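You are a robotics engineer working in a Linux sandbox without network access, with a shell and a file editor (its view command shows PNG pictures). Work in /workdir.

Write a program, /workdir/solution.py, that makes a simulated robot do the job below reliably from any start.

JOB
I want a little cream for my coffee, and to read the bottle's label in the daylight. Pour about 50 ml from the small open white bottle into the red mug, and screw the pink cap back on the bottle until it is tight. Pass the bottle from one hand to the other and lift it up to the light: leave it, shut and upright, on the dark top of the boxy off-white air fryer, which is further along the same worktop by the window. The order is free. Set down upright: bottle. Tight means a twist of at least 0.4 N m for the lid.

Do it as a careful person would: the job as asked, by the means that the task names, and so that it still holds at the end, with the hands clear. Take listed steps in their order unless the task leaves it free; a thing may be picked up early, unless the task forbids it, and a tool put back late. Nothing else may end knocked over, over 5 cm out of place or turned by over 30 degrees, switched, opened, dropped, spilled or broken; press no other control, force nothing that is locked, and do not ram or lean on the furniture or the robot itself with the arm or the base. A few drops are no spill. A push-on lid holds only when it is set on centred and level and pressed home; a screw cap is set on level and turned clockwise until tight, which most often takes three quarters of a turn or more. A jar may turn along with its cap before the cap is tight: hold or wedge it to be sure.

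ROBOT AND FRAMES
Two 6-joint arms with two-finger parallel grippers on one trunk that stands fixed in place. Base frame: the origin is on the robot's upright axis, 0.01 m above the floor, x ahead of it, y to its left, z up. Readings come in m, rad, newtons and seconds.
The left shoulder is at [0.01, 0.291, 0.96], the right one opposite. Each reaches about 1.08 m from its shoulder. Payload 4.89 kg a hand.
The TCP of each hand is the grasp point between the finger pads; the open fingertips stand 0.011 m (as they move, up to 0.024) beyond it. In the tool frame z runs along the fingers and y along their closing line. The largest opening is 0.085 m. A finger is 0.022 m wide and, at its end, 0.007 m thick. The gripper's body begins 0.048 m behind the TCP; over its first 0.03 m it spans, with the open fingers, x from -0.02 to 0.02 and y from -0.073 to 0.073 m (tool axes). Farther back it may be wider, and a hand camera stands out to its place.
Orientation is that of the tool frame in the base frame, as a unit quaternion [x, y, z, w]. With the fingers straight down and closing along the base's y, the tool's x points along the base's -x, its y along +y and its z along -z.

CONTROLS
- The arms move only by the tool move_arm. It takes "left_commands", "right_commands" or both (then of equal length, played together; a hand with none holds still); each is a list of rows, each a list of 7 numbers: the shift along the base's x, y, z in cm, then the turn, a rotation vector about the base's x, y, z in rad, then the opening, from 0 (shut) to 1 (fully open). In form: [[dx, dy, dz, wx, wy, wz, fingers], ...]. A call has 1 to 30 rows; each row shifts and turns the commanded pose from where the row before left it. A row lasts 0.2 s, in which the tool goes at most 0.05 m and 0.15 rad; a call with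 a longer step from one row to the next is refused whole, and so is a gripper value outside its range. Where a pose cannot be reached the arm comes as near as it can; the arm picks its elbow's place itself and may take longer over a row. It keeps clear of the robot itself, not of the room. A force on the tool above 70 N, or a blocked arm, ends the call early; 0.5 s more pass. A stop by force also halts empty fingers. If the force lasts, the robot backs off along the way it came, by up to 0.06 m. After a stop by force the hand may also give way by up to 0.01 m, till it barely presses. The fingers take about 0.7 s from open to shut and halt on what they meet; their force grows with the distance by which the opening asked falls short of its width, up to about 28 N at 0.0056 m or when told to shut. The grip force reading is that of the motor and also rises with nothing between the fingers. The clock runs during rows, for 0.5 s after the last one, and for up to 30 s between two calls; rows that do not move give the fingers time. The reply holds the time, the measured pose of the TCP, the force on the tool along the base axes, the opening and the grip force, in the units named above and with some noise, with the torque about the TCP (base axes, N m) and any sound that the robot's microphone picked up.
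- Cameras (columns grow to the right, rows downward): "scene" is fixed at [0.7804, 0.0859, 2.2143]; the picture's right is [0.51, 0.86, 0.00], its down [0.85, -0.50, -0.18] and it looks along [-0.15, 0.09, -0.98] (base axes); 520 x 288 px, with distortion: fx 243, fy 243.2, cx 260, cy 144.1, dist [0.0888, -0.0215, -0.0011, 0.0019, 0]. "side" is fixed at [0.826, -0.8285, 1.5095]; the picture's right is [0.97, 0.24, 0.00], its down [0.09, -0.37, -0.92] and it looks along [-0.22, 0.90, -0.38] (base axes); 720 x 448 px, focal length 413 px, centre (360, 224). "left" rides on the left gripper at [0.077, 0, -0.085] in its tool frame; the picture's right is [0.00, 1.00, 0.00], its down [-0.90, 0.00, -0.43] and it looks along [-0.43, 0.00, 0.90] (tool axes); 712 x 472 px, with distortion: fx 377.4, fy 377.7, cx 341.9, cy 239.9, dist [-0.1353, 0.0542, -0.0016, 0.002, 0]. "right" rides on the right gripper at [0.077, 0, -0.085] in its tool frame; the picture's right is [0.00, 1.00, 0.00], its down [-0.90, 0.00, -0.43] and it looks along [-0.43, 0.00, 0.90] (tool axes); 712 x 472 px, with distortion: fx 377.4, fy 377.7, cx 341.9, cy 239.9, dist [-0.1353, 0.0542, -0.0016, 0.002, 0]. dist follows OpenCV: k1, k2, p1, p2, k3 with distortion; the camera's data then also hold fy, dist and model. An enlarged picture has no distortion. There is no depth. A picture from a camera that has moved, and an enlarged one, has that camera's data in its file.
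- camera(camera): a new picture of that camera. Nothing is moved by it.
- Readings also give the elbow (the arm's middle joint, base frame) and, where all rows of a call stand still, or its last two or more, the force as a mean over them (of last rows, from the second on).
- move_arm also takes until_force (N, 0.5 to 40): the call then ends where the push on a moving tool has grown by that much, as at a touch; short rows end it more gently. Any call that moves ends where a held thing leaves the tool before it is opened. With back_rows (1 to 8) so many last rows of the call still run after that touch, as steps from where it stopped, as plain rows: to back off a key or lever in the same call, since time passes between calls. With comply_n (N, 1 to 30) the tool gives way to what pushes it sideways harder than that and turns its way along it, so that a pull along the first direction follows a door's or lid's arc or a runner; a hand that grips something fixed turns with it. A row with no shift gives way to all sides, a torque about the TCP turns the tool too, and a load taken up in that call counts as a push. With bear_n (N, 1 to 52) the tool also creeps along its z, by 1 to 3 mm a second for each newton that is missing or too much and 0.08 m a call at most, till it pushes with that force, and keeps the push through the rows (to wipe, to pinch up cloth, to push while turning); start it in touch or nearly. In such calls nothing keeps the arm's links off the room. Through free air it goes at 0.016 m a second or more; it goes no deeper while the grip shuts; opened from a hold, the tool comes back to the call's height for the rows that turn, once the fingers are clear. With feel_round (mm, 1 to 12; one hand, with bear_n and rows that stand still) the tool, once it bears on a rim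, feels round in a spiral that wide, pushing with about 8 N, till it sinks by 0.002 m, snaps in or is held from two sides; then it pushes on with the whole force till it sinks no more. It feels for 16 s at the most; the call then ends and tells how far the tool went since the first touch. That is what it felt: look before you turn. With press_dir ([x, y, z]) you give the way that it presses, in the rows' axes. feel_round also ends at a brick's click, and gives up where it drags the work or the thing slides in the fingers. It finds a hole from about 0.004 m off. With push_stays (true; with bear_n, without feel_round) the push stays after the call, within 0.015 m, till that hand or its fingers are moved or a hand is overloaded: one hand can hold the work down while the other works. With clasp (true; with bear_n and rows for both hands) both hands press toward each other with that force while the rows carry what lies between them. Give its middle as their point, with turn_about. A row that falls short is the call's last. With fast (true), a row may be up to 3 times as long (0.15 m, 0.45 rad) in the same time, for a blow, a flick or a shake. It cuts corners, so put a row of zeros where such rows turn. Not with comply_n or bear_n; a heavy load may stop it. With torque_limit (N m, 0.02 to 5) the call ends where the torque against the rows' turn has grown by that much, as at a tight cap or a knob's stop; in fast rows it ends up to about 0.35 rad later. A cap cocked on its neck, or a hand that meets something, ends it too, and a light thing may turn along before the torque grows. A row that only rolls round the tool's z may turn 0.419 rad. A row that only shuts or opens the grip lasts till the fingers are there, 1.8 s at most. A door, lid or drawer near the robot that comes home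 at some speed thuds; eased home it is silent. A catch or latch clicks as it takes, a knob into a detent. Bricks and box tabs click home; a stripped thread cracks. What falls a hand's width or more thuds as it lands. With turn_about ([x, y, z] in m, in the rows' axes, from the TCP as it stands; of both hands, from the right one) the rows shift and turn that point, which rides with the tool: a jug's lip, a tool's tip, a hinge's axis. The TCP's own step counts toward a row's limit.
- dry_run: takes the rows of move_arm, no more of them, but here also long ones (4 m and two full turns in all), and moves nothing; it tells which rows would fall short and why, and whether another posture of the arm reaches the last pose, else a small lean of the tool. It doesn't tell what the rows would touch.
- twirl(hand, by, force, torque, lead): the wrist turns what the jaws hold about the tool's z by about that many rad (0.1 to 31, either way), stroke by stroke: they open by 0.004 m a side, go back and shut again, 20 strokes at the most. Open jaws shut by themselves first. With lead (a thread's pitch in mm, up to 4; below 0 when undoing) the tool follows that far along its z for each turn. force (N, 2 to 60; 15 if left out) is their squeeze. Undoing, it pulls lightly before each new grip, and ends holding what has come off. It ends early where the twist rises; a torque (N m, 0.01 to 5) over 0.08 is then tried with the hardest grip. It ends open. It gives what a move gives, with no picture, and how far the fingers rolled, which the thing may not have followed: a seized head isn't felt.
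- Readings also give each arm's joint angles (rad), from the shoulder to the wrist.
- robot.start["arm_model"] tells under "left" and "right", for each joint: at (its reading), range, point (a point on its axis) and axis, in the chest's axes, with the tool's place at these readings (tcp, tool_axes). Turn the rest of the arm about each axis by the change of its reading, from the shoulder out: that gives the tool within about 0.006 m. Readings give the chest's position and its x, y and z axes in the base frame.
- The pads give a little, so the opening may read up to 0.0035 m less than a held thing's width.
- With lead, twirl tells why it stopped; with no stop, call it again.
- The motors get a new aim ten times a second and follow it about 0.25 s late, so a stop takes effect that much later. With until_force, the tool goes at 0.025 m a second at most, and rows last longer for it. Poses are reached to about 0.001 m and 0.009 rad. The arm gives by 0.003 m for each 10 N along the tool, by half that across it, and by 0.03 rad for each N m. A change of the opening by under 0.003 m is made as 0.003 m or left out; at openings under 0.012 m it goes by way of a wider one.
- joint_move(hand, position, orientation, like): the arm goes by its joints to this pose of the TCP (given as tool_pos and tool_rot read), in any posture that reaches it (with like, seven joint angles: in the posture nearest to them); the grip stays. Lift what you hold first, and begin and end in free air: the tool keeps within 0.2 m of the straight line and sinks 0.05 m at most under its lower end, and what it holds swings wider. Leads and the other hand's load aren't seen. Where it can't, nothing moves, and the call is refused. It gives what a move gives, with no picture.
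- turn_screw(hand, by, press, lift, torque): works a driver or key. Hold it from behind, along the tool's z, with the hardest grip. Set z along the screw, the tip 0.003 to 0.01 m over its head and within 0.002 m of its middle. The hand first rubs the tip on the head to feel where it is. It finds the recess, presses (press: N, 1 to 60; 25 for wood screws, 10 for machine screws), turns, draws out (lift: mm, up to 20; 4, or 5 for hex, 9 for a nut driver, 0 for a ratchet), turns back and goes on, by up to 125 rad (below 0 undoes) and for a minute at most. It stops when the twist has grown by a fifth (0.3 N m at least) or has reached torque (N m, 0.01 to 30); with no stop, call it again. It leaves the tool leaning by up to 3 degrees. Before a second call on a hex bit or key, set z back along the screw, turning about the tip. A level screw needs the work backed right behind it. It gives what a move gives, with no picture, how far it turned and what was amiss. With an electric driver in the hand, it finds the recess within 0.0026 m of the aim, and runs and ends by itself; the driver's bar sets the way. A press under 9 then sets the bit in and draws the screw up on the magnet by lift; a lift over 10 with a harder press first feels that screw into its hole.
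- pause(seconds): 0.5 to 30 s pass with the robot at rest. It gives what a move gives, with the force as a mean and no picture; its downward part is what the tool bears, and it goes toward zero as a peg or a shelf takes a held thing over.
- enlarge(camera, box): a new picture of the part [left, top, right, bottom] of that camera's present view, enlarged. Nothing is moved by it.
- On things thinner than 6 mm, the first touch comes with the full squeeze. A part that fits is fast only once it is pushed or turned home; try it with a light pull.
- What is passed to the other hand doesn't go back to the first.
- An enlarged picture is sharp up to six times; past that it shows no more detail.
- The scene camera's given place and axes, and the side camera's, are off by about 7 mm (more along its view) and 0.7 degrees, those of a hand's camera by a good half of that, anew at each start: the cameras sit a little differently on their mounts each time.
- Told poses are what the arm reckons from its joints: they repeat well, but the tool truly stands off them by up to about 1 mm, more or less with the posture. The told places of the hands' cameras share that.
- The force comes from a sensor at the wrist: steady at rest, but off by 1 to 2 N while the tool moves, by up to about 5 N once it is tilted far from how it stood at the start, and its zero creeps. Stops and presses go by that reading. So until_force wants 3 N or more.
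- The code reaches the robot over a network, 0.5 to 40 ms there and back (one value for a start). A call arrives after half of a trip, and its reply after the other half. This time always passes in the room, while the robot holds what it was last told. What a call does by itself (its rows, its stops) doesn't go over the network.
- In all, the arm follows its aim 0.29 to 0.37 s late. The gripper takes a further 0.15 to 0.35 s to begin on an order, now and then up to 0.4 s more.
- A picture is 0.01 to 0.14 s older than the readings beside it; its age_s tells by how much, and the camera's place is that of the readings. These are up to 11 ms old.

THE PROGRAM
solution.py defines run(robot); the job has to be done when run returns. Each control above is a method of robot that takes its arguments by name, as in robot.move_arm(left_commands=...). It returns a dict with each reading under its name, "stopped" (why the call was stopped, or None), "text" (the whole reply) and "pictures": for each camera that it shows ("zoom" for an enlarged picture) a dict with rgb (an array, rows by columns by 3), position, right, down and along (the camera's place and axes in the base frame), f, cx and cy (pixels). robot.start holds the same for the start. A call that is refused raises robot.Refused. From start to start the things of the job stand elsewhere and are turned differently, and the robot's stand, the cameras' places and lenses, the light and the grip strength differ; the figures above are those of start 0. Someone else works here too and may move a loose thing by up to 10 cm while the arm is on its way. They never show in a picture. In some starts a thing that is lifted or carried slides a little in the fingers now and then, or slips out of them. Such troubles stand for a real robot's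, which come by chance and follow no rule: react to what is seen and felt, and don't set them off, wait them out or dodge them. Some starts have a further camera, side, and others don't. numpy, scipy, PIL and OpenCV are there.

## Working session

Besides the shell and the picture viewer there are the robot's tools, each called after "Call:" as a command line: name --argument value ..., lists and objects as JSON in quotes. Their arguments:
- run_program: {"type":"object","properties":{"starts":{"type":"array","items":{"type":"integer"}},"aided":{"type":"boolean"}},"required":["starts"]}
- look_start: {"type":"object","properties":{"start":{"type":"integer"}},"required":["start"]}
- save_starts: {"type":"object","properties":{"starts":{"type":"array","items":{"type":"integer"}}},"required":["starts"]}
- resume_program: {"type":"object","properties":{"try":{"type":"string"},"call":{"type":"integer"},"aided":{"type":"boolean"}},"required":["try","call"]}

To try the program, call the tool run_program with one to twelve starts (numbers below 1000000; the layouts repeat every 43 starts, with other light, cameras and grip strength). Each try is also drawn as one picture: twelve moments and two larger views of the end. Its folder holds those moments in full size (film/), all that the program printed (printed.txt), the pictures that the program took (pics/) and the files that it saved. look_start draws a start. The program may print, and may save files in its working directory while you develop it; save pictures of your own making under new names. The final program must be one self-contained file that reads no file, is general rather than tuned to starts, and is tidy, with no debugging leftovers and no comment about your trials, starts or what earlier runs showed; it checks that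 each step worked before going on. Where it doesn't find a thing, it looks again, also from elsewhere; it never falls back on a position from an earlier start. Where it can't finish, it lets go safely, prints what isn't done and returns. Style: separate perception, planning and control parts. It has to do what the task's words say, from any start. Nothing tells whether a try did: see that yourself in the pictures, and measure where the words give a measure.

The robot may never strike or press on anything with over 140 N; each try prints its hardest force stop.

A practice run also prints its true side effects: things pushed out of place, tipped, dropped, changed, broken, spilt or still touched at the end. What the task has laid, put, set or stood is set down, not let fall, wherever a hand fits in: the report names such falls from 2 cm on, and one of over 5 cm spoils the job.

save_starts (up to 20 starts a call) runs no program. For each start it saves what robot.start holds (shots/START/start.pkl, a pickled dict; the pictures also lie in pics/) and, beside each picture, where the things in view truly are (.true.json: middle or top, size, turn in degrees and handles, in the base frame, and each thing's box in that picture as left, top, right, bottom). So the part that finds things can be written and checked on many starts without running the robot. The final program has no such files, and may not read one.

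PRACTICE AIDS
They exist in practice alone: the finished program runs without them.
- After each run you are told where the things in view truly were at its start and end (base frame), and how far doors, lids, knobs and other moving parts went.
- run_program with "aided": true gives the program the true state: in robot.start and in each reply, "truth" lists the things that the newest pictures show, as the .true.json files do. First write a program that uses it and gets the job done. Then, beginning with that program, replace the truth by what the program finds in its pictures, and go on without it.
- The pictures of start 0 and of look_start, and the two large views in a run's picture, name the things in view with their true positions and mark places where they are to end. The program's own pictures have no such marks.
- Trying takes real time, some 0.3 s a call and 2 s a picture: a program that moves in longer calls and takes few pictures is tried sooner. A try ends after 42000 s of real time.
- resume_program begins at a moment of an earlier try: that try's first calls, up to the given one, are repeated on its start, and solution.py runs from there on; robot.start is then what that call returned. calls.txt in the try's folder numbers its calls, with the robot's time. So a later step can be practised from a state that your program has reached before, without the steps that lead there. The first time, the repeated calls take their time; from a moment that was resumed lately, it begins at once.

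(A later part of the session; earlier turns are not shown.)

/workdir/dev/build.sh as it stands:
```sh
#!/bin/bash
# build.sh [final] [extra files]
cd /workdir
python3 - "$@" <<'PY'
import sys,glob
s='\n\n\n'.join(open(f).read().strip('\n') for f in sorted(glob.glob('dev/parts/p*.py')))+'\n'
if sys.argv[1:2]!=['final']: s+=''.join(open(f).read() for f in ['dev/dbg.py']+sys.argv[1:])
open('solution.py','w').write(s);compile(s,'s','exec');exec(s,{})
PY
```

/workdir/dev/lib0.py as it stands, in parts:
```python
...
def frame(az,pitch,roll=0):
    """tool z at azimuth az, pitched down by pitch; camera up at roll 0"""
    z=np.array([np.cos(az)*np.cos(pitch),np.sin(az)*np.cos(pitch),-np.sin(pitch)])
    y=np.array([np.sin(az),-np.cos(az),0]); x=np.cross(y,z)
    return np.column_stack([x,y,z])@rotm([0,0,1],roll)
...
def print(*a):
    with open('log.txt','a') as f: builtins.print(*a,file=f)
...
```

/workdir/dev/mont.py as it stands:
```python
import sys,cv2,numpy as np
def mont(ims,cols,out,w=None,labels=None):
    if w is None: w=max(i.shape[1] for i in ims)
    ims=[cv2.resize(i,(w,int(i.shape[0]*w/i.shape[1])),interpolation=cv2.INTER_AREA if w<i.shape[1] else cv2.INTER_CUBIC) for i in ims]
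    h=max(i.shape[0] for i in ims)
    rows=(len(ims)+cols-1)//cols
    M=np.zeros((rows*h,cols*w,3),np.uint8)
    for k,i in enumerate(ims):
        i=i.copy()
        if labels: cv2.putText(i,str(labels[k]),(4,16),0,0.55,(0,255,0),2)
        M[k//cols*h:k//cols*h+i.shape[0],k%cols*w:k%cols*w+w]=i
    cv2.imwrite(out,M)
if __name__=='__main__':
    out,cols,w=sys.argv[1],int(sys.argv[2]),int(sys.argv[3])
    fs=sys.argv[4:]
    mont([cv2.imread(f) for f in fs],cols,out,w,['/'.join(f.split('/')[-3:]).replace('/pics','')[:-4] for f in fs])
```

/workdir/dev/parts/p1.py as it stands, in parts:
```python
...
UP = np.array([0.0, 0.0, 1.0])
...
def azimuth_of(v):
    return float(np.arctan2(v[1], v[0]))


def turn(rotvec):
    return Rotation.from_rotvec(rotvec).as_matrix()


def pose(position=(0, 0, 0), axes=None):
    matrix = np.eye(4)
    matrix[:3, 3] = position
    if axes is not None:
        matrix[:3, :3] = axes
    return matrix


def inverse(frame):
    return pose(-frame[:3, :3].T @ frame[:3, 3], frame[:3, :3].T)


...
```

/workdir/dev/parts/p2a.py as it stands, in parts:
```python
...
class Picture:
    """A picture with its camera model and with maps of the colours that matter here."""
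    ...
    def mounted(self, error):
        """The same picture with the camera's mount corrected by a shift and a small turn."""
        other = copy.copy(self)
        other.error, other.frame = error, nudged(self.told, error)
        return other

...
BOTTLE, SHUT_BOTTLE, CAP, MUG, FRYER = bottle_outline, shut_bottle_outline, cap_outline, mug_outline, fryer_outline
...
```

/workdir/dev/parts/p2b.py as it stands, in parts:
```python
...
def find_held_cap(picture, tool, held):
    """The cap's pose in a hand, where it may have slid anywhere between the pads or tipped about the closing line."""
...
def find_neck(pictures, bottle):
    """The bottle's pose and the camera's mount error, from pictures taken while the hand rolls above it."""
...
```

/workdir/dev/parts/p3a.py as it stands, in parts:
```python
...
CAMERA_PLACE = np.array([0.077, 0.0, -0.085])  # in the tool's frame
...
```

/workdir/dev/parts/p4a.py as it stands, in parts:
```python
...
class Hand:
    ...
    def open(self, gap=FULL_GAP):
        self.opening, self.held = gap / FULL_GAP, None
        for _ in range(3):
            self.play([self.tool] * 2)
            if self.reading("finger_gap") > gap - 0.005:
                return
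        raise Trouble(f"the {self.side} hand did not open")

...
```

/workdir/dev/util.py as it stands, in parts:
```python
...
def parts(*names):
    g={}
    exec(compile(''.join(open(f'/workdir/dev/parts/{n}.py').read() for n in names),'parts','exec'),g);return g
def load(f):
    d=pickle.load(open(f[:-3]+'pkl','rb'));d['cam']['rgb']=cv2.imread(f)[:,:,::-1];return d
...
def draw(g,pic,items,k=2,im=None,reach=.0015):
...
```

```bash
cd /workdir; P=runs/029_start9009/pics; python3 dev/mont.py /tmp/a.png 4 420 $P/138_right.png $P/150_right.png $P/157_zoom.png $P/187_right.png $P/199_right.png $P/205_zoom.png $P/235_right.png $P/243_zoom.png; ls runs/029_start1001/pics | grep png | tr '\n' ' '; echo; for s in 1001 2002 3003 4004 5005 6006 7007 8008 9009 10010 11011 12012; do echo $s $(grep -c joint_move runs/029_start$s/calls.txt) $(grep -c enlarge runs/029_start$s/calls.txt) $(grep -c pause runs/029_start$s/calls.txt); done
```

```text
000_left.png 000_right.png 000_scene.png 000_side.png 003_left.png 007_right.png 010_right.png 012_right.png 015_right.png 020_right.png 024_right.png 027_right.png 029_right.png 033_right.png 035_right.png 046_right.png 049_right.png 051_right.png 054_right.png 061_right.png 063_right.png 066_right.png 069_right.png 071_right.png 074_right.png 076_right.png 079_right.png 083_right.png 087_right.png 090_right.png 094_right.png 097_right.png 101_right.png 104_right.png 107_right.png 111_right.png 114_right.png 117_right.png 121_right.png 124_right.png 127_right.png 131_right.png 134_right.png 137_right.png 140_right.png 144_right.png 147_right.png 157_right.png 160_right.png 164_right.png 172_right.png 174_right.png 177_right.png 185_right.png 188_right.png 190_zoom.png 192_zoom.png 195_zoom.png 200_right.png 226_right.png 228_left.png 231_left.png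 233_right.png 234_zoom.png 241_left.png 
1001 5 4 21
2002 3 4 21
3003 3 4 21
4004 3 4 21
5005 3 4 19
6006 3 4 20
7007 3 4 20
8008 3 4 21
9009 3 7 18
10010 3 4 20
11011 3 4 21
12012 3 4 19
```

View /tmp/a.png

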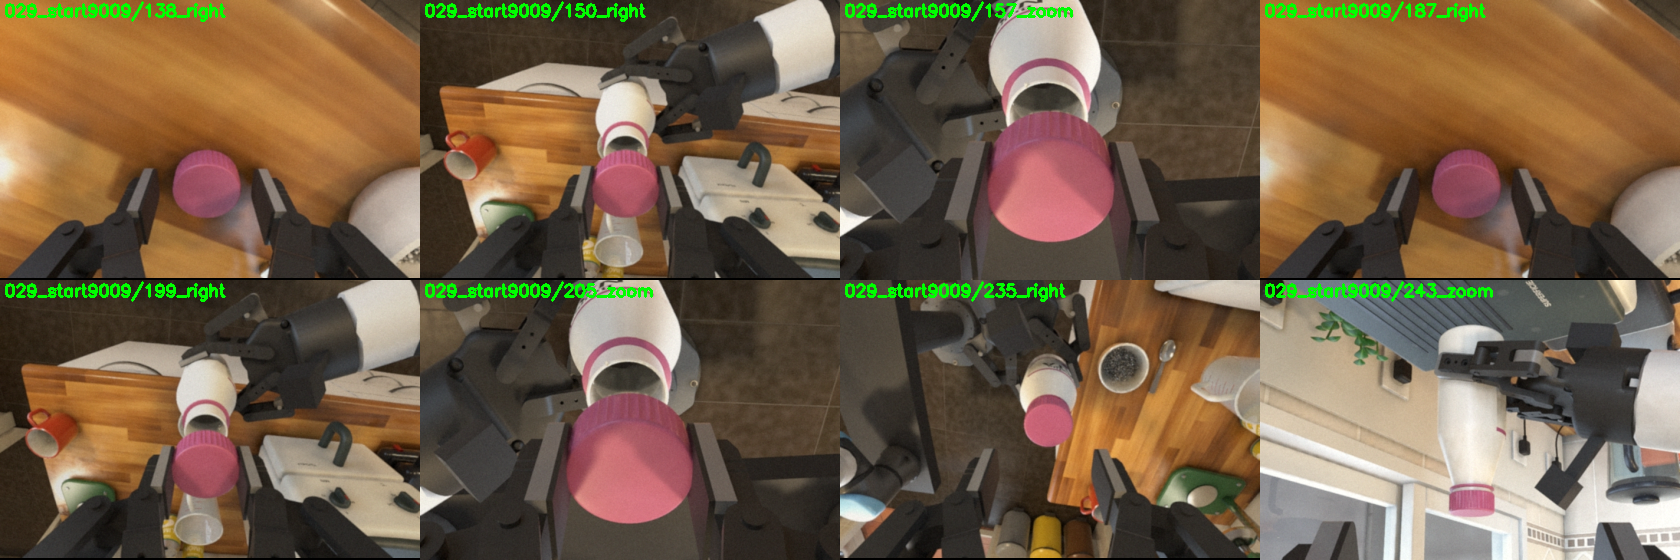

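```bash
cd /workdir; cat dev/util.py | head -60; cat dev/dbg.py | head -120
```

```text
import sys,glob,pickle,cv2,numpy as np
from mont import mont
def parts(*names):
    g={}
    exec(compile(''.join(open(f'/workdir/dev/parts/{n}.py').read() for n in names),'parts','exec'),g);return g
def load(f):
    d=pickle.load(open(f[:-3]+'pkl','rb'));d['cam']['rgb']=cv2.imread(f)[:,:,::-1];return d
def truth(d,name):
    for t in d['reply'].get('truth',[]):
        if t['name']==name:return t
def foot(t):
    p=np.array([*t['centre'][:2],t['foot_top_z'][0]])
    if t['name']=='red mug':
        h=np.array(t['handles'][0][:2])-p[:2];p[:2]-=h/np.linalg.norm(h)*.016
    return p
def draw(g,pic,items,k=2,im=None,reach=.0015):
    if im is None: im=cv2.resize(pic.rgb[:,:,::-1].astype(np.uint8),None,fx=k,fy=k,interpolation=cv2.INTER_CUBIC)
    for o,fr in items:
        t=g['trace'](pic,o,fr,reach);px=pic.project(g['carry'](fr,t.points))
        for p,q,f in zip(px,t.pixels,t.found):
            cv2.circle(im,tuple(int(v) for v in p*k),1,(0,255,0) if f else (255,0,0),-1)
            if f: cv2.line(im,tuple(int(v) for v in p*k),tuple(int(v) for v in (p+(q-p)*5)*k),(0,255,255),1)
    return im

# ---- development logging (not part of the final program)
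import pickle as _pk, time as _tm, traceback as _tb
_S={'n':0,'t':0,'truth':{},'call':0}
def LOG(*a):
    with open('log.txt','a') as f: print(f"[{_S['call']}|{_S['t']:.1f}]",*a,file=f)
def _f(x):
    if isinstance(x,Sighting): return f"q={x.quality:.2f} {_f(x.frame)}"
    if isinstance(x,np.ndarray) and x.shape==(4,4): return f"{np.round(x[:3,3]*1000,1).tolist()} z{np.round(x[:3,2],3).tolist()}"
    if isinstance(x,np.ndarray): return str(np.round(x,4).tolist()) if x.size<12 else str(x.shape)
    if isinstance(x,float): return f"{x:.4f}"
    if isinstance(x,(tuple,list)): return '('+', '.join(_f(v) for v in x[:6])+')'
    if isinstance(x,dict): return _f(list(x.values()))
    if callable(x): return getattr(x,'__name__','')[:-8]
    return x.side if isinstance(x,Hand) else '' if isinstance(x,(Picture,Job)) else str(x)
def _wrap(fn,name,enter=False):
    def w(*a,**k):
        if enter: LOG('>>',name)
        try: r=fn(*a,**k)
        except Trouble as e: LOG('!!',name,e);raise
        if _S.get('mute'):
            if name=='find_near':_S['q']=round(r.quality,2)
        elif not enter or r is not None: LOG(name,*[_f(v) for v in a if callable(v)],'->',_f(r))
        return r
    return w
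for _n in list(globals()):
    if _n.startswith(('find_','gauge_','cap_rise')) and _n!='find_anywhere' or _n=='calibrate': globals()[_n]=_wrap(globals()[_n],_n)
for _c in [v for k,v in list(globals().items()) if k in ('Job','Pouring','Capping','Scout','Carrier')]:
    for _n,_v in list(vars(_c).items()):
        if callable(_v) and not isinstance(_v,staticmethod) and not _n.startswith('_') and _n not in('check','measure','tool','track','spot','observe','hold','square_grasp','held_squarely','make_way','in_view','next_step'): setattr(_c,_n,_wrap(_v,_n,True))
_call=Hand.call;_H=[]
def _lc(self,control,**a):
    if self not in _H:_H.append(self)
    _S['call']+=1;r=_call(self,control,**a);R=self.readings;_S['t']=R['time_s']
    if r: LOG('STOP',self.side,control,r) if 'as much as was asked' not in r else LOG('   touch',r[:18])
    if control in('camera','enlarge'):
        k='zoom' if control=='enlarge' else a['camera'];pc=R['pictures'][k];n=f"x{_S['call']:03d}_{a['camera']}{'Z'*(k=='zoom')}"
        cv2.imwrite(n+'.png',np.asarray(pc['rgb'])[:,:,::-1])
        _pk.dump(dict(cam={k:v for k,v in pc.items() if k!='rgb'},reply={k:v for k,v in R.items() if k not in('pictures','arm_model')},error=self.mount_error,held=self.held,tool=self.tool,room=dict(height=self.plan.room.height,fryer=self.plan.room.fryer,**{k.__name__[:-8]:v for k,v in self.plan.room.things.items()}),helds={h.side:h.held for h in _H}),open(n+'.pkl','wb'))
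    for t in R.get('truth',[]):
        if t['name'] in('cream bottle','lid','red mug') and control in('camera','enlarge','pause') and not(_S.get('mute') and t['name']=='cream bottle'):
            v=(t['centre'],t['tilt'])
            if _S['truth'].get(t['name'])!=v: _S['truth'][t['name']]=v;LOG('   T',t['name'],*v)
    import sys as _sy
    fr=_sy._getframe();names=[]
    while fr: names.append(fr.f_code.co_name);fr=fr.f_back
    if {'tighten','lower_until_touch','shut','open'}&set(names):
        LOG('   F',self.side,control,np.round(np.array(R[self.side+'_tool_pos'])*1000,1).tolist(),'R',R['right_force'],R['right_torque'][2],R['right_finger_gap'],'L',R['left_force'],R['left_torque'][2],R['left_finger_gap'],'roll',round(self.roll,2))
    if control not in('camera','enlarge'):
        for l in R.get('text','').splitlines():
            if any(w in l.lower() for w in('sound','heard','thud','click','crack','short','micro')): LOG('TEXT',l[:200])
    return r
Hand.call=_lc
_obs=Pouring.observe
def _o(self,tilt,pace):
    _S['mute']=1
    try: r=_obs(self,tilt,pace)
    finally: _S['mute']=0
    LOG('OBS',round(tilt/DEG,1),r[0],None if r[1] is None else round(r[1],1),'q',_S.get('q'),'grip',round(inverse(self.hand.held)[2,3]*1000,1));return r
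Pouring.observe=_o
```

```bash
cd /workdir; P=runs/029_start9009/pics; python3 dev/mont.py /tmp/a.png 4 420 $P/147_right.png $P/150_right.png $P/152_zoom.png $P/154_zoom.png $P/196_right.png $P/199_right.png $P/201_zoom.png $P/203_zoom.png
```

```text
(no output)
```

View /tmp/a.png

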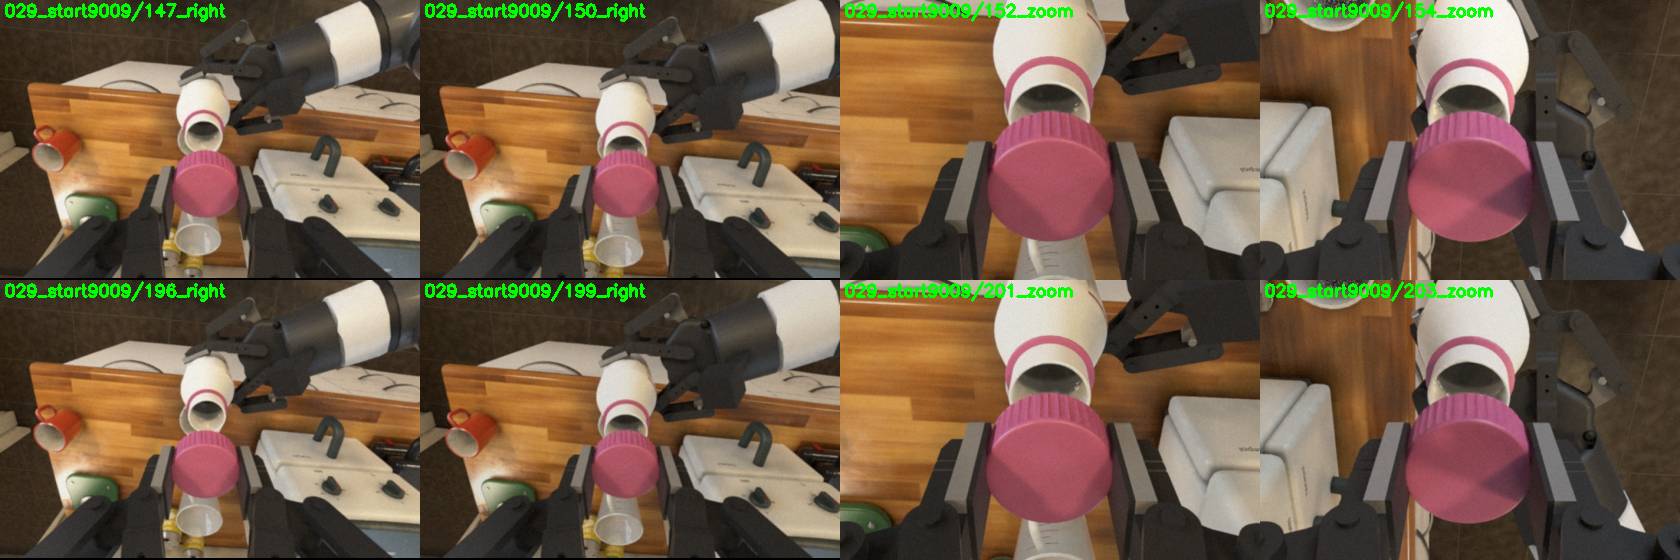

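```bash
cd /workdir; cat runs/029_start9009/pics/157_zoom.json | head -40 | tr -d '\n '; echo; cat > dev/t_aim.py <<'E'
import sys,json,cv2,glob,numpy as np
sys.path.insert(0,'dev')
from util import *
g=parts('p1','p2a','p2b','p3a','p3b');globals().update(g)
def P(f):
    d=json.load(open(f[:-3]+'json'));d['rgb']=cv2.imread(f)[:,:,::-1];return Picture(d)
def aim(run):
    fs=sorted(glob.glob(run+'/pics/*.png'));out=[]
    for i,f in enumerate(fs):
        if i+3<len(fs) and 'right' in f and all('zoom' in x for x in fs[i+1:i+4]):
            base=P(f);shots=[P(x) for x in fs[i+1:i+4]]
            a=np.arctan2(.43,.9);cam=pose(CAMERA_PLACE,np.column_stack([(0,1,0),(-np.cos(a),0,-np.sin(a)),(-np.sin(a),0,np.cos(a))]))
            tool0=base.told@inverse(cam)
            # last shot: roll from eye position
            d=shots[-1].eye-tool0[:3,3];d0=base.eye-tool0[:3,3]
            tool=pose(tool0[:3,3],turn((azimuth_of(d)-azimuth_of(d0))*UP)@tool0[:3,:3])
            held=pose((0,0,.024),turn((0,np.pi,0)))
            bottle=pose(tool0[:3,3]-(0.024+.188)*UP)
            b,err=find_neck(shots,bottle)
            b,err=find_neck([s.mounted(err) for s in shots],b.frame)
            c=find_held_cap(shots[-1].mounted(err),tool,held)
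            print(run,f[-13:],round(b.quality,2),np.round(b.frame[:3,3]-bottle[:3,3],4),round(c.quality,2),np.round(c.frame[:3,3],4),np.round(c.frame[:3,2],3))
            out+=[(s.mounted(err),b.frame,tool@c.frame) for s in shots]
    return out
if __name__=='__main__':
    for run in sys.argv[1:]:
        o=aim(run)
    fl=[]
    for k,(s,b,c) in enumerate(o):
        cv2.imwrite(f'/tmp/d{k}.png',draw(g,s,[(BOTTLE,b)]+[(CAP,c)]*(k%3==2),k=1));fl.append(f'/tmp/d{k}.png')
E
python3 dev/t_aim.py runs/029_start{1001,2002,3003,4004,5005,6006,7007,8008,10010,11011,12012,9009}; python3 dev/mont.py /tmp/a.png 3 600 /tmp/d[0-5].png
```

```text
{"position":[0.6583,-0.006,1.3718],"right":[-0.0702,-0.9975,0.0041],"down":[-0.9021,0.0651,0.4265],"along":[-0.4257,0.0262,-0.9045],"f":711.2,"cx":344.5,"cy":160.7,"age_s":0.038}
runs/029_start1001 188_right.png 0.12 [-0.0006 -0.0014 -0.0032] 0.7 [0.0064 0.0012 0.0256] [ 0.  0. -1.]
runs/029_start2002 160_right.png 0.29 [ 0.0012 -0.      0.0016] 0.83 [ 0.0032 -0.001   0.0222] [ 0.  0. -1.]
runs/029_start3003 159_right.png 0.79 [0.     0.0003 0.003 ] 0.83 [0.0033 0.0007 0.0201] [ 0.  0. -1.]
runs/029_start4004 160_right.png 0.83 [ 0.0022 -0.0008 -0.0102] 0.76 [0.0003 0.0007 0.0326] [ 0.  0. -1.]
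runs/029_start5005 153_right.png 0.06 [ 0.005   0.0007 -0.0056] 0.52 [0.0057 0.0013 0.0206] [-0.16   0.    -0.987]
runs/029_start6006 157_right.png 0.06 [-0.0042 -0.0044  0.0058] 0.81 [ 0.0075 -0.0002  0.0062] [ 0. -0. -1.]
runs/029_start7007 155_right.png 0.7 [0.0008 0.0012 0.0014] 0.81 [0.0028 0.001  0.0225] [ 0. -0. -1.]
runs/029_start8008 160_right.png 0.79 [0.0011 0.0011 0.0018] 0.51 [-0.0038 -0.0009  0.0251] [ 0.206  0.    -0.978]
runs/029_start10010 157_right.png 0.1 [-0.     -0.0029 -0.0045] 0.13 [ 0.0187 -0.      0.0333] [ 0. -0. -1.]
runs/029_start11011 160_right.png 0.04 [ 0.001  -0.0076 -0.0038] 0.17 [ 0.0154 -0.0008  0.0378] [ 0.  0. -1.]
runs/029_start12012 153_right.png 0.62 [ 0.0013 -0.0004  0.0006] 0.81 [-0.0001 -0.0004  0.0222] [ 0. -0. -1.]
runs/029_start9009 150_right.png 0.18 [ 0.0032  0.0006 -0.0046] 0.83 [0.0024 0.0009 0.0271] [ 0. -0. -1.]
runs/029_start9009 199_right.png 0.46 [-0.0033  0.0017 -0.0033] 0.83 [-0.0003 -0.      0.0266] [ 0.  0. -1.]
```

View /tmp/a.png

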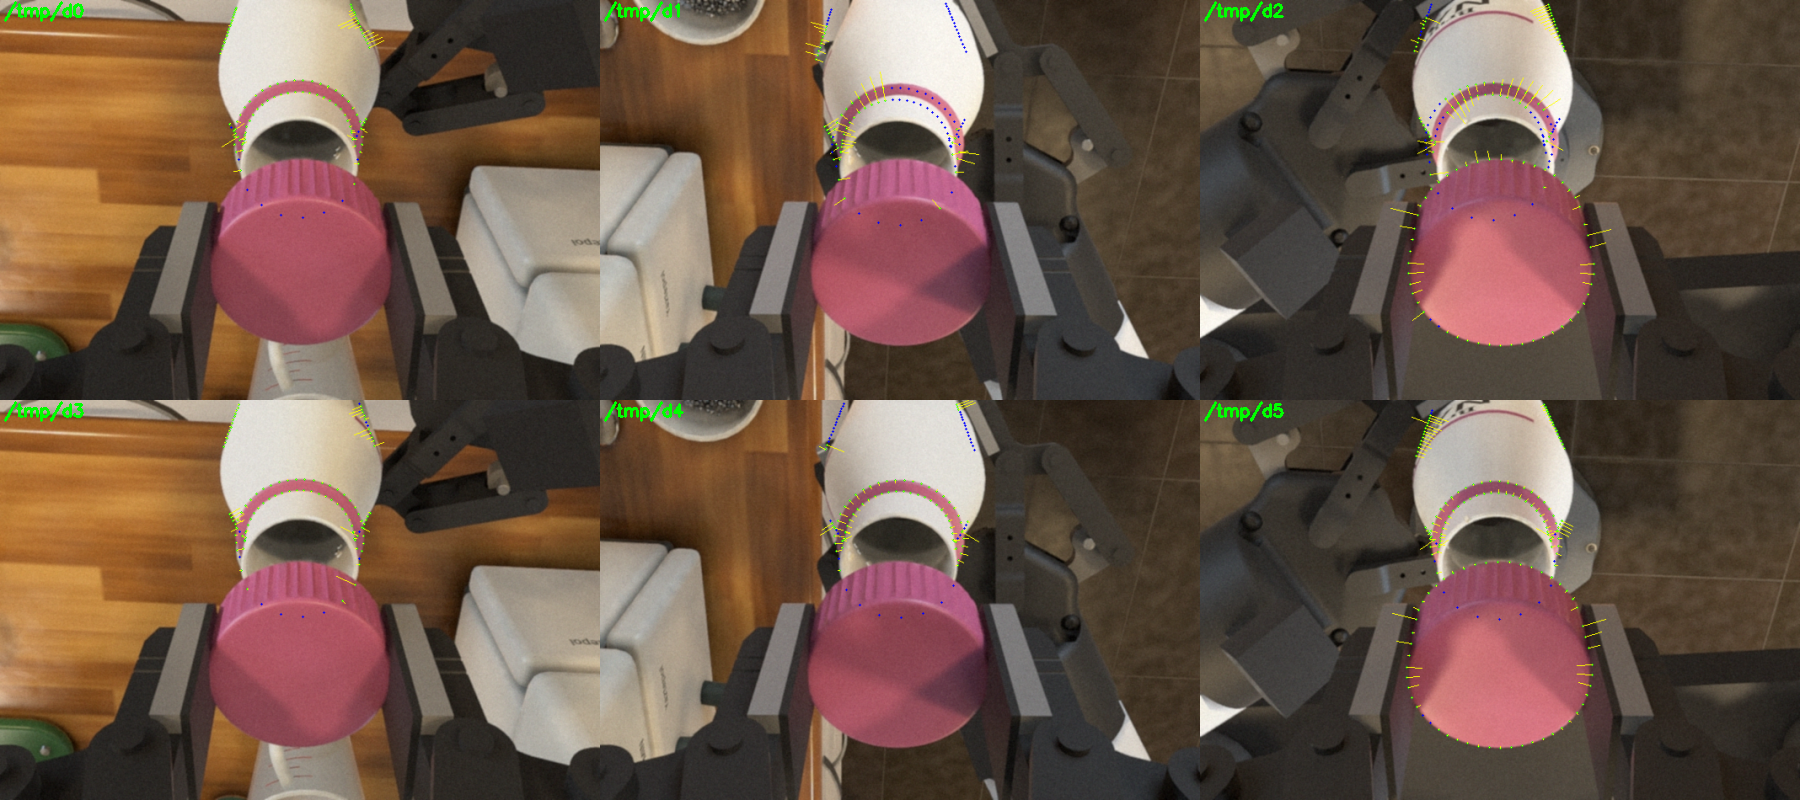

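```bash
cd /workdir; cp solution.py dev/bak/solution_029.py; dev/build.sh
```

```text
(no output)
```

Call:
run_program --starts '[9009,1001]' --aided true

```text
start 9009: the program ran to its end; ended at 243 s after 179 calls; force stops 0; side effects: none; picture: runs/030_start9009/film.png
truly, at the start (base frame, m): cream bottle middle [0.821, -0.191, 0.974], turned 83.0 degrees; red mug middle [0.734, -0.367, 0.941], turned -63.0 degrees; air fryer middle [0.905, 0.254, 1.045], turned -96.0 degrees
truly, at the end (base frame, m): cream bottle middle [0.889, 0.245, 1.274], turned -164.0 degrees; red mug middle [0.734, -0.367, 0.941], turned -63.0 degrees; air fryer middle [0.905, 0.254, 1.045], turned -96.0 degrees; air fryer timer dial middle [0.752, 0.212, 1.131], turned to 0.0 degrees (shut 0.0, open 270.0); air fryer temperature dial middle [0.765, 0.327, 1.131], turned to 0.0 degrees (shut 0.0, open 270.0); air fryer basket middle [0.819, 0.263, 0.982], slid to 0.0 (shut 0.0, open 0.195)
truly, parts that move: air fryer timer dial turns from 0 (shut) to 270 (open) degrees: 0 at the start, 0 to 0 on the way, 0 at the end; air fryer temperature dial turns from 0 (shut) to 270 (open) degrees: 0 at the start, 0 to 0 on the way, 0 at the end; can crusher ram slides from 0 (shut) to 100 (open) mm: 0 at the start, 0 to 0 on the way, 0 at the end; can crusher lever turns from 0 (shut) to 125 (open) degrees: 0 at the start, 0 to 0 on the way, 0 at the end; air fryer basket slides from 0 (shut) to 195 (open) mm: 0 at the start, 0 to 0 on the way, 0 at the end; sandwich press switch turns from -7 (shut) to 7 (open) degrees: -7 at the start, -7 to -7 on the way, -7 at the end; food box cupboard right door turns from 0 (shut) to 95 (open) degrees: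 0 at the start, 0 to 0 on the way, 0 at the end; breakfast cupboard left door turns from 0 (shut) to 95 (open) degrees: 0 at the start, 0 to 0 on the way, 0 at the end
Done: about 48 ml are in the mug, and the shut bottle stands on the air fryer.

start 1001: the program ran to its end; ended at 275 s after 203 calls; force stops 0; side effects: none; picture: runs/030_start1001/film.png
truly, at the start (base frame, m): cream bottle middle [0.85, -0.279, 0.972], turned -101.0 degrees; red mug middle [0.763, -0.448, 0.939], turned -153.0 degrees; air fryer middle [0.893, 0.198, 1.043], turned -95.0 degrees
truly, at the end (base frame, m): cream bottle middle [0.877, 0.195, 1.272], turned 0.0 degrees; red mug middle [0.763, -0.448, 0.939], turned -153.0 degrees; air fryer middle [0.893, 0.198, 1.043], turned -95.0 degrees; air fryer temperature dial middle [0.751, 0.268, 1.129], turned to 0.0 degrees (shut 0.0, open 270.0); air fryer timer dial middle [0.741, 0.152, 1.129], turned to 0.0 degrees (shut 0.0, open 270.0); air fryer basket middle [0.807, 0.205, 0.98], slid to 0.0 (shut 0.0, open 0.195); lid middle [0.877, 0.195, 1.347], turned -65.0 degrees
truly, parts that move: air fryer timer dial turns from 0 (shut) to 270 (open) degrees: 0 at the start, 0 to 0 on the way, 0 at the end; air fryer temperature dial turns from 0 (shut) to 270 (open) degrees: 0 at the start, 0 to 0 on the way, 0 at the end; can crusher ram slides from 0 (shut) to 100 (open) mm: 0 at the start, 0 to 0 on the way, 0 at the end; can crusher lever turns from 0 (shut) to 125 (open) degrees: 0 at the start, 0 to 0 on the way, 0 at the end; air fryer basket slides from 0 (shut) to 195 (open) mm: 0 at the start, 0 to 0 on the way, 0 at the end; sandwich press switch turns from -7 (shut) to 7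 (open) degrees: -7 at the start, -7 to -7 on the way, -7 at the end; food box cupboard right door turns from 0 (shut) to 95 (open) degrees: 0 at the start, 0 to 0 on the way, 0 at the end; breakfast cupboard left door turns from 0 (shut) to 95 (open) degrees: 0 at the start, 0 to 0 on the way, 0 at the end
Done: about 54 ml are in the mug, and the shut bottle stands on the air fryer.
```

```bash
cd /workdir; dev/build.sh final; cmp solution.py dev/bak/solution_029.py; python3 dev/summ.py 030 | cut -c1-400; grep -v "   F " runs/030_start9009/log.txt | sed -n '/>> pass_over/,$p' | cut -c1-200 | head -90; grep -v "   F " runs/030_start1001/log.txt | sed -n '/>> lift_off/,$p' | cut -c1-200 | head -24
```

```text
== 030_start1001 L12 79.6:18 80.1:5 80.6:11 81.8:24 82.3:50 68.3:32 68.3:32 68.3:33 82.3:54 68.3:35 68.3:36 68.3:36 82.3:53 68.3:- 68.3:- 68.3:- | mugq 0.37 grip 77.2 77.0
   q fryer 1.00 bottle 0.87 cap 1.00 mug 0.86 neck 0.63 hcap 0.77 end 0.93 touch 18 5 25 4 twist 0.63@4.67
    [16] sees_change -> False ; [176] >> grip_anew
== 030_start9009 L22 78.4:- 78.9:- 79.4:0 80.6:15 81.4:21 82.2:30 82.6:35 82.9:40 83.1:47 69.1:48 69.1:48 69.1:48 | mugq 0.43 grip 78.7 78.6
   q fryer 0.97 bottle 0.60 cap 0.96 mug 0.79 neck 0.74 hcap 0.85 end 0.90 touch 19 5 24 5 twist 0.62@4.60
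    [16] sees_change -> False
[96|106.9] >> pass_over
[96|106.9] >> stand_aside
[100|117.3] >> present
[103|122.6]    T cream bottle [0.579, -0.002, 1.154] 0
[103|122.6] find_held bottle -> q=0.84 [-77.8, 0.6, 11.2] z[0.99, -0.007, -0.144]
[106|127.0]    T cream bottle [0.58, -0.002, 1.154] 0
[106|127.0] find_held bottle -> q=0.80 [-77.7, 0.4, 11.0] z[0.99, -0.007, -0.14]
[109|130.5]    T cream bottle [0.58, -0.001, 1.154] 0
[109|130.5] find_held bottle -> q=0.70 [-40.3, -0.6, 11.4] z[0.966, 0.013, -0.258]
[110|133.0] >> run
[110|133.0] >> fetch
[110|133.0] >> stand_aside
[115|146.3] >> close_in
[115|146.3] >> confirm
[116|146.3]    T cream bottle [0.501, 0.24, 1.155] 1
[116|146.3] find_near cap -> q=1.00 [748.0, -141.3, 895.4] z[0.0, 0.0, 1.0]
[116|146.3] calibrate -> ([-0.0024, 0.0021, -0.002, 0.0014, -0.0043, -0.005], ([821.2, -190.1, 895.1] z[0.0, 0.0, 1.0], [748.5, -141.4, 895.1] z[0.0, 0.0, 1.0], [748.8, -358.8, 895.1] z[0.0, 0.0, 1.0]
[116|146.3] confirm cap -> True
[118|151.7] find_near cap -> q=1.00 [748.2, -141.4, 895.9] z[0.0, 0.0, 1.0]
[120|154.5] find_near cap -> q=1.00 [748.5, -141.6, 895.2] z[0.0, 0.0, 1.0]
[120|154.5] close_in -> True
[124|163.0] fetch -> True
[124|163.0] >> aim
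[124|163.0] >> present
[127|169.7]    T cream bottle [0.579, 0.0, 1.154] 1
[127|169.7]    T lid [0.579, -0.001, 1.3] 0
[127|169.7] find_held bottle -> q=0.79 [-38.1, -2.6, 14.6] z[0.961, 0.02, -0.277]
[127|169.7] >> present
[130|172.6]    T cream bottle [0.578, 0.001, 1.154] 1
[130|172.6]    T lid [0.58, 0.001, 1.271] 1
[134|176.5]    T lid [0.58, 0.0, 1.271] 0
[136|179.6]    T lid [0.581, 0.0, 1.271] 0
[136|179.6] find_neck -> (q=0.74 [576.4, 1.6, 1074.9] z[0.018, -0.005, 1.0], [-0.0021, 0.0014, -0.0022, 0.0017, -0.0038, -0.0049])
[136|179.6] find_held_cap -> q=0.85 [0.8, -0.3, 24.3] z[0.002, 0.0, -1.0]
[136|179.6] aim -> True
[136|179.6] >> screw_on
[137|181.1] >> seat
[139|186.2]    touch stopped in row 19 
[140|187.7]    touch stopped in row 5 (
[141|187.7]    T cream bottle [0.578, 0.0, 1.152] 1
[141|187.7]    T lid [0.58, 0.0, 1.229] 1
[141|187.7] cap_rise -> 0.0005
[141|187.7] seat -> True
[141|187.7] >> tighten
[161|207.7] tighten -> 4.6000
[161|207.7] screw_on -> True
[161|207.7] >> let_go
[164|211.6]    T lid [0.58, 0.0, 1.226] 1
[164|211.6] >> see_shut
[164|211.6] find_held shut_bottle -> q=0.84 [-37.6, 0.7, 10.5] z[0.966, 0.005, -0.26]
[164|211.6] find_held bottle -> q=0.58 [-38.4, 0.8, 10.8] z[0.966, 0.004, -0.258]
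[164|211.6] find_held shut_bottle -> q=0.84 [-37.6, 0.7, 10.5] z[0.966, 0.005, -0.26]
[165|215.1] >> stand_on_fryer
[166|215.1] >> bring
[168|220.4]    T cream bottle [0.89, 0.246, 1.323] 0
[168|220.4]    T lid [0.889, 0.246, 1.397] 0
[168|220.4] bring -> [0.889, 0.2455, 1.1951]
[168|220.4] >> show_to
[170|223.5]    T cream bottle [0.89, 0.247, 1.322] 0
[170|223.5]    T lid [0.889, 0.247, 1.397] 0
[171|223.5] find_held shut_bottle -> q=0.67 [-38.0, 0.3, 11.0] z[0.963, 0.007, -0.268]
[171|223.5] >> set_down
[173|230.7]    touch stopped in row 24 
[174|232.1]    touch stopped in row 5 (
[177|236.5]    T cream bottle [0.889, 0.245, 1.274] 0
[177|236.5]    T lid [0.889, 0.245, 1.349] 0
[177|236.5] find_near shut_bottle -> q=0.90 [892.4, 250.2, 1201.2] z[0.0, 0.0, 1.0]
[23|39.7] >> lift_off
[26|43.0]    T cream bottle [0.85, -0.279, 0.984] 1
[26|43.0] find_held bottle -> q=0.95 [-76.6, 0.6, 10.3] z[0.991, -0.011, -0.135]
[28|44.0]    T cream bottle [0.85, -0.279, 1.003] 0
[28|44.0] find_held bottle -> q=0.96 [-76.5, 0.7, 10.6] z[0.991, -0.012, -0.135]
[30|45.3]    T cream bottle [0.851, -0.279, 1.033] 0
[30|45.3] find_held bottle -> q=0.96 [-76.9, 0.8, 10.4] z[0.991, -0.013, -0.134]
[32|47.3]    T cream bottle [0.851, -0.278, 1.112] 0
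[32|47.3] find_held bottle -> q=0.95 [-76.6, 0.7, 10.2] z[0.991, -0.012, -0.133]
[32|47.3] lift_off -> True
[32|47.3] >> run
[34|51.4]    T cream bottle [0.781, -0.389, 1.08] 55
[34|51.4] find_held bottle -> q=0.94 [-76.8, 0.9, 10.2] z[0.991, -0.013, -0.13]
[34|51.4] find_near mug -> q=0.86 [771.4, -462.3, 893.1] z[0.0, 0.0, 1.0]
[34|51.4] >> dose
[34|51.4] >> trickle
[38|55.4] OBS 62.0 True 0.8 q 0.62 grip 77.2
[41|58.1] OBS 65.5 True 0.0 q 0.53 grip 77.5
[44|60.9] OBS 68.4 True 0.0 q 0.47 grip 77.3
[47|63.7] OBS 70.9 True 0.0 q 0.48 grip 77.1
[50|66.2] OBS 72.9 True 0.8 q 0.49 grip 77.4
[53|68.8] OBS 74.6 True 0.8 q 0.44 grip 77.4
[56|71.4] OBS 76.0 True 0.8 q 0.44 grip 77.6
[59|73.9] OBS 77.2 True 0.0 q 0.42 grip 77.3
```

```bash
cd /workdir; grep OBS runs/030_start1001/log.txt | tail -20; ls dev/*.py
```

```text
[53|68.8] OBS 74.6 True 0.8 q 0.44 grip 77.4
[56|71.4] OBS 76.0 True 0.8 q 0.44 grip 77.6
[59|73.9] OBS 77.2 True 0.0 q 0.42 grip 77.3
[62|76.5] OBS 78.4 True 0.0 q 0.43 grip 77.2
[65|79.0] OBS 79.6 True 18.7 q 0.43 grip 77.3
[68|81.4] OBS 80.1 True 5.7 q 0.38 grip 77.5
[71|83.8] OBS 80.6 True 11.4 q 0.4 grip 77.5
[74|86.3] OBS 81.8 True 24.4 q 0.38 grip 77.4
[77|88.7] OBS 82.3 True 50.5 q 0.39 grip 77.4
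[80|91.5] OBS 68.3 True 32.6 q 0.41 grip 77.5
[83|93.8] OBS 68.3 True 32.6 q 0.41 grip 77.7
[86|96.2] OBS 68.3 True 33.4 q 0.44 grip 77.5
[90|101.8] OBS 82.3 True 54.6 q 0.38 grip 77.4
[93|104.5] OBS 68.3 True 35.0 q 0.46 grip 77.2
[96|106.9] OBS 68.3 True 36.6 q 0.46 grip 77.1
[99|109.3] OBS 68.3 True 36.6 q 0.46 grip 77.3
[103|114.8] OBS 82.3 True 53.7 q 0.37 grip 77.4
[106|117.4] OBS 68.3 True None q 0.43 grip 77.5
[109|119.8] OBS 68.3 True None q 0.43 grip 77.5
[112|122.2] OBS 68.3 True None q 0.44 grip 77.0
dev/dbg.py
dev/dims.py
dev/e1.py
dev/e10.py
dev/e2.py
dev/e3.py
dev/e4.py
dev/e5.py
dev/e6.py
dev/e7.py
dev/e8.py
dev/e9.py
dev/ed.py
dev/inject.py
dev/lib0.py
dev/mkres.py
dev/mont.py
dev/moved.py
dev/rel.py
dev/res.py
dev/res1.py
dev/slips.py
dev/summ.py
dev/t_aim.py
dev/t_cal.py
dev/t_cal2.py
dev/t_cap.py
dev/t_find.py
dev/t_fry.py
dev/t_gauge.py
dev/t_held.py
dev/t_held2.py
dev/t_held3.py
dev/t_plan.py
dev/t_relay.py
dev/t_tmp.py
dev/t_unwrap.py
dev/t_unwrap2.py
dev/util.py
```

```bash
cd /workdir; cat dev/t_gauge.py; cat dev/t_unwrap2.py; R=runs/030_start1001; python3 dev/mont.py /tmp/a.png 3 600 $R/x062_right.png $R/x077_right.png $R/x083_right.png $R/x099_right.png $R/x103_right.png $R/x112_right.png
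```

```text
from util import *
import time
src=''.join(open(f'/workdir/dev/parts/{n}.py').read() for n in('p1','p2a','p2b')).replace("    if line.max() < ","    globals()['LINE']=line\n    if line.max() < ");exec(src)
for run in sorted(glob.glob(sys.argv[1])):
    out=[]
    for f in sorted(glob.glob(run+'/x*right.png')):
        d=load(f)
        if d['held'] is None or lean(d['tool']@d['held'])<.8:continue
        t0=time.process_time();p=Picture(d['cam']).mounted(d['error']);s=refine(p,mug_outline,d['room']['mug'],(.005,.005,.001,0,0,0),.005);v=gauge_cream(p,s.frame);t1=time.process_time()
        L=LINE.copy();k=L.argmax();L[max(0,k-12):k+12]=0
        out.append(f"{lean(d['tool']@d['held'])/DEG:.0f}:{-1 if v is None else v:.0f}({LINE.max():.2f}/{L.max():.2f})")
    find_held(p,d['tool'],d['held']) if d['held'] is not None else 0
    print(run[-3:],*out,f'{t1-t0:.2f} {time.process_time()-t1:.2f}')
from util import *
from multiprocessing import Pool
globals().update(parts('p1','p2a','p2b'))
heights = np.arange(MUG_FLOOR - 0.004, MUG_FLOOR + 0.03, 0.0002);aside = np.linspace(-70, 70, 141) * DEG
def un(p,mug):
    ft = mug[:3, 3] + MUG_BORE * heading(azimuth_of(mug[:3, 3] - p.eye) + aside)
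    px = p.project(ft + heights[:, None, None] * UP)
    return sample(p.rgb,px),p.shows(px,2).all(axis=0)
def one(run):
    out=[]
    for l in open(run+'/log.txt'):
        if ' OBS ' not in l: continue
        w=l.split();f=f"{run}/x{int(l[1:l.index('|')]):03d}_right.png"
        try:d=load(f)
        except Exception: continue
        p=Picture(d['cam']).mounted(d['error']);s=find_near(p,MUG,d['room']['mug'],.004)
        if s.frame is None: continue
        prog=pose((*s.frame[:2,3],d['room']['height']))
        t=truth(d,'red mug')
        out.append(dict(f=f,tilt=float(w[2]),a=un(p,prog),b=un(p,s.frame),dz=s.frame[2,3]-prog[2,3],ga=gauge_cream(p,prog),gb=gauge_cream(p,s.frame),hz=None if t is None else prog[2,3]-t['foot_top_z'][0]))
    return run,out
runs=[r for r in sorted(glob.glob('runs/0*_start*')) if int(r[5:8])>=int(sys.argv[1]) and glob.glob(r+'/log.txt')]
with Pool(4) as P: R=dict(P.map(one,runs))
R={k:v for k,v in R.items() if v}
pickle.dump(R,open('/tmp/U.pk','wb'));print(len(R))
```

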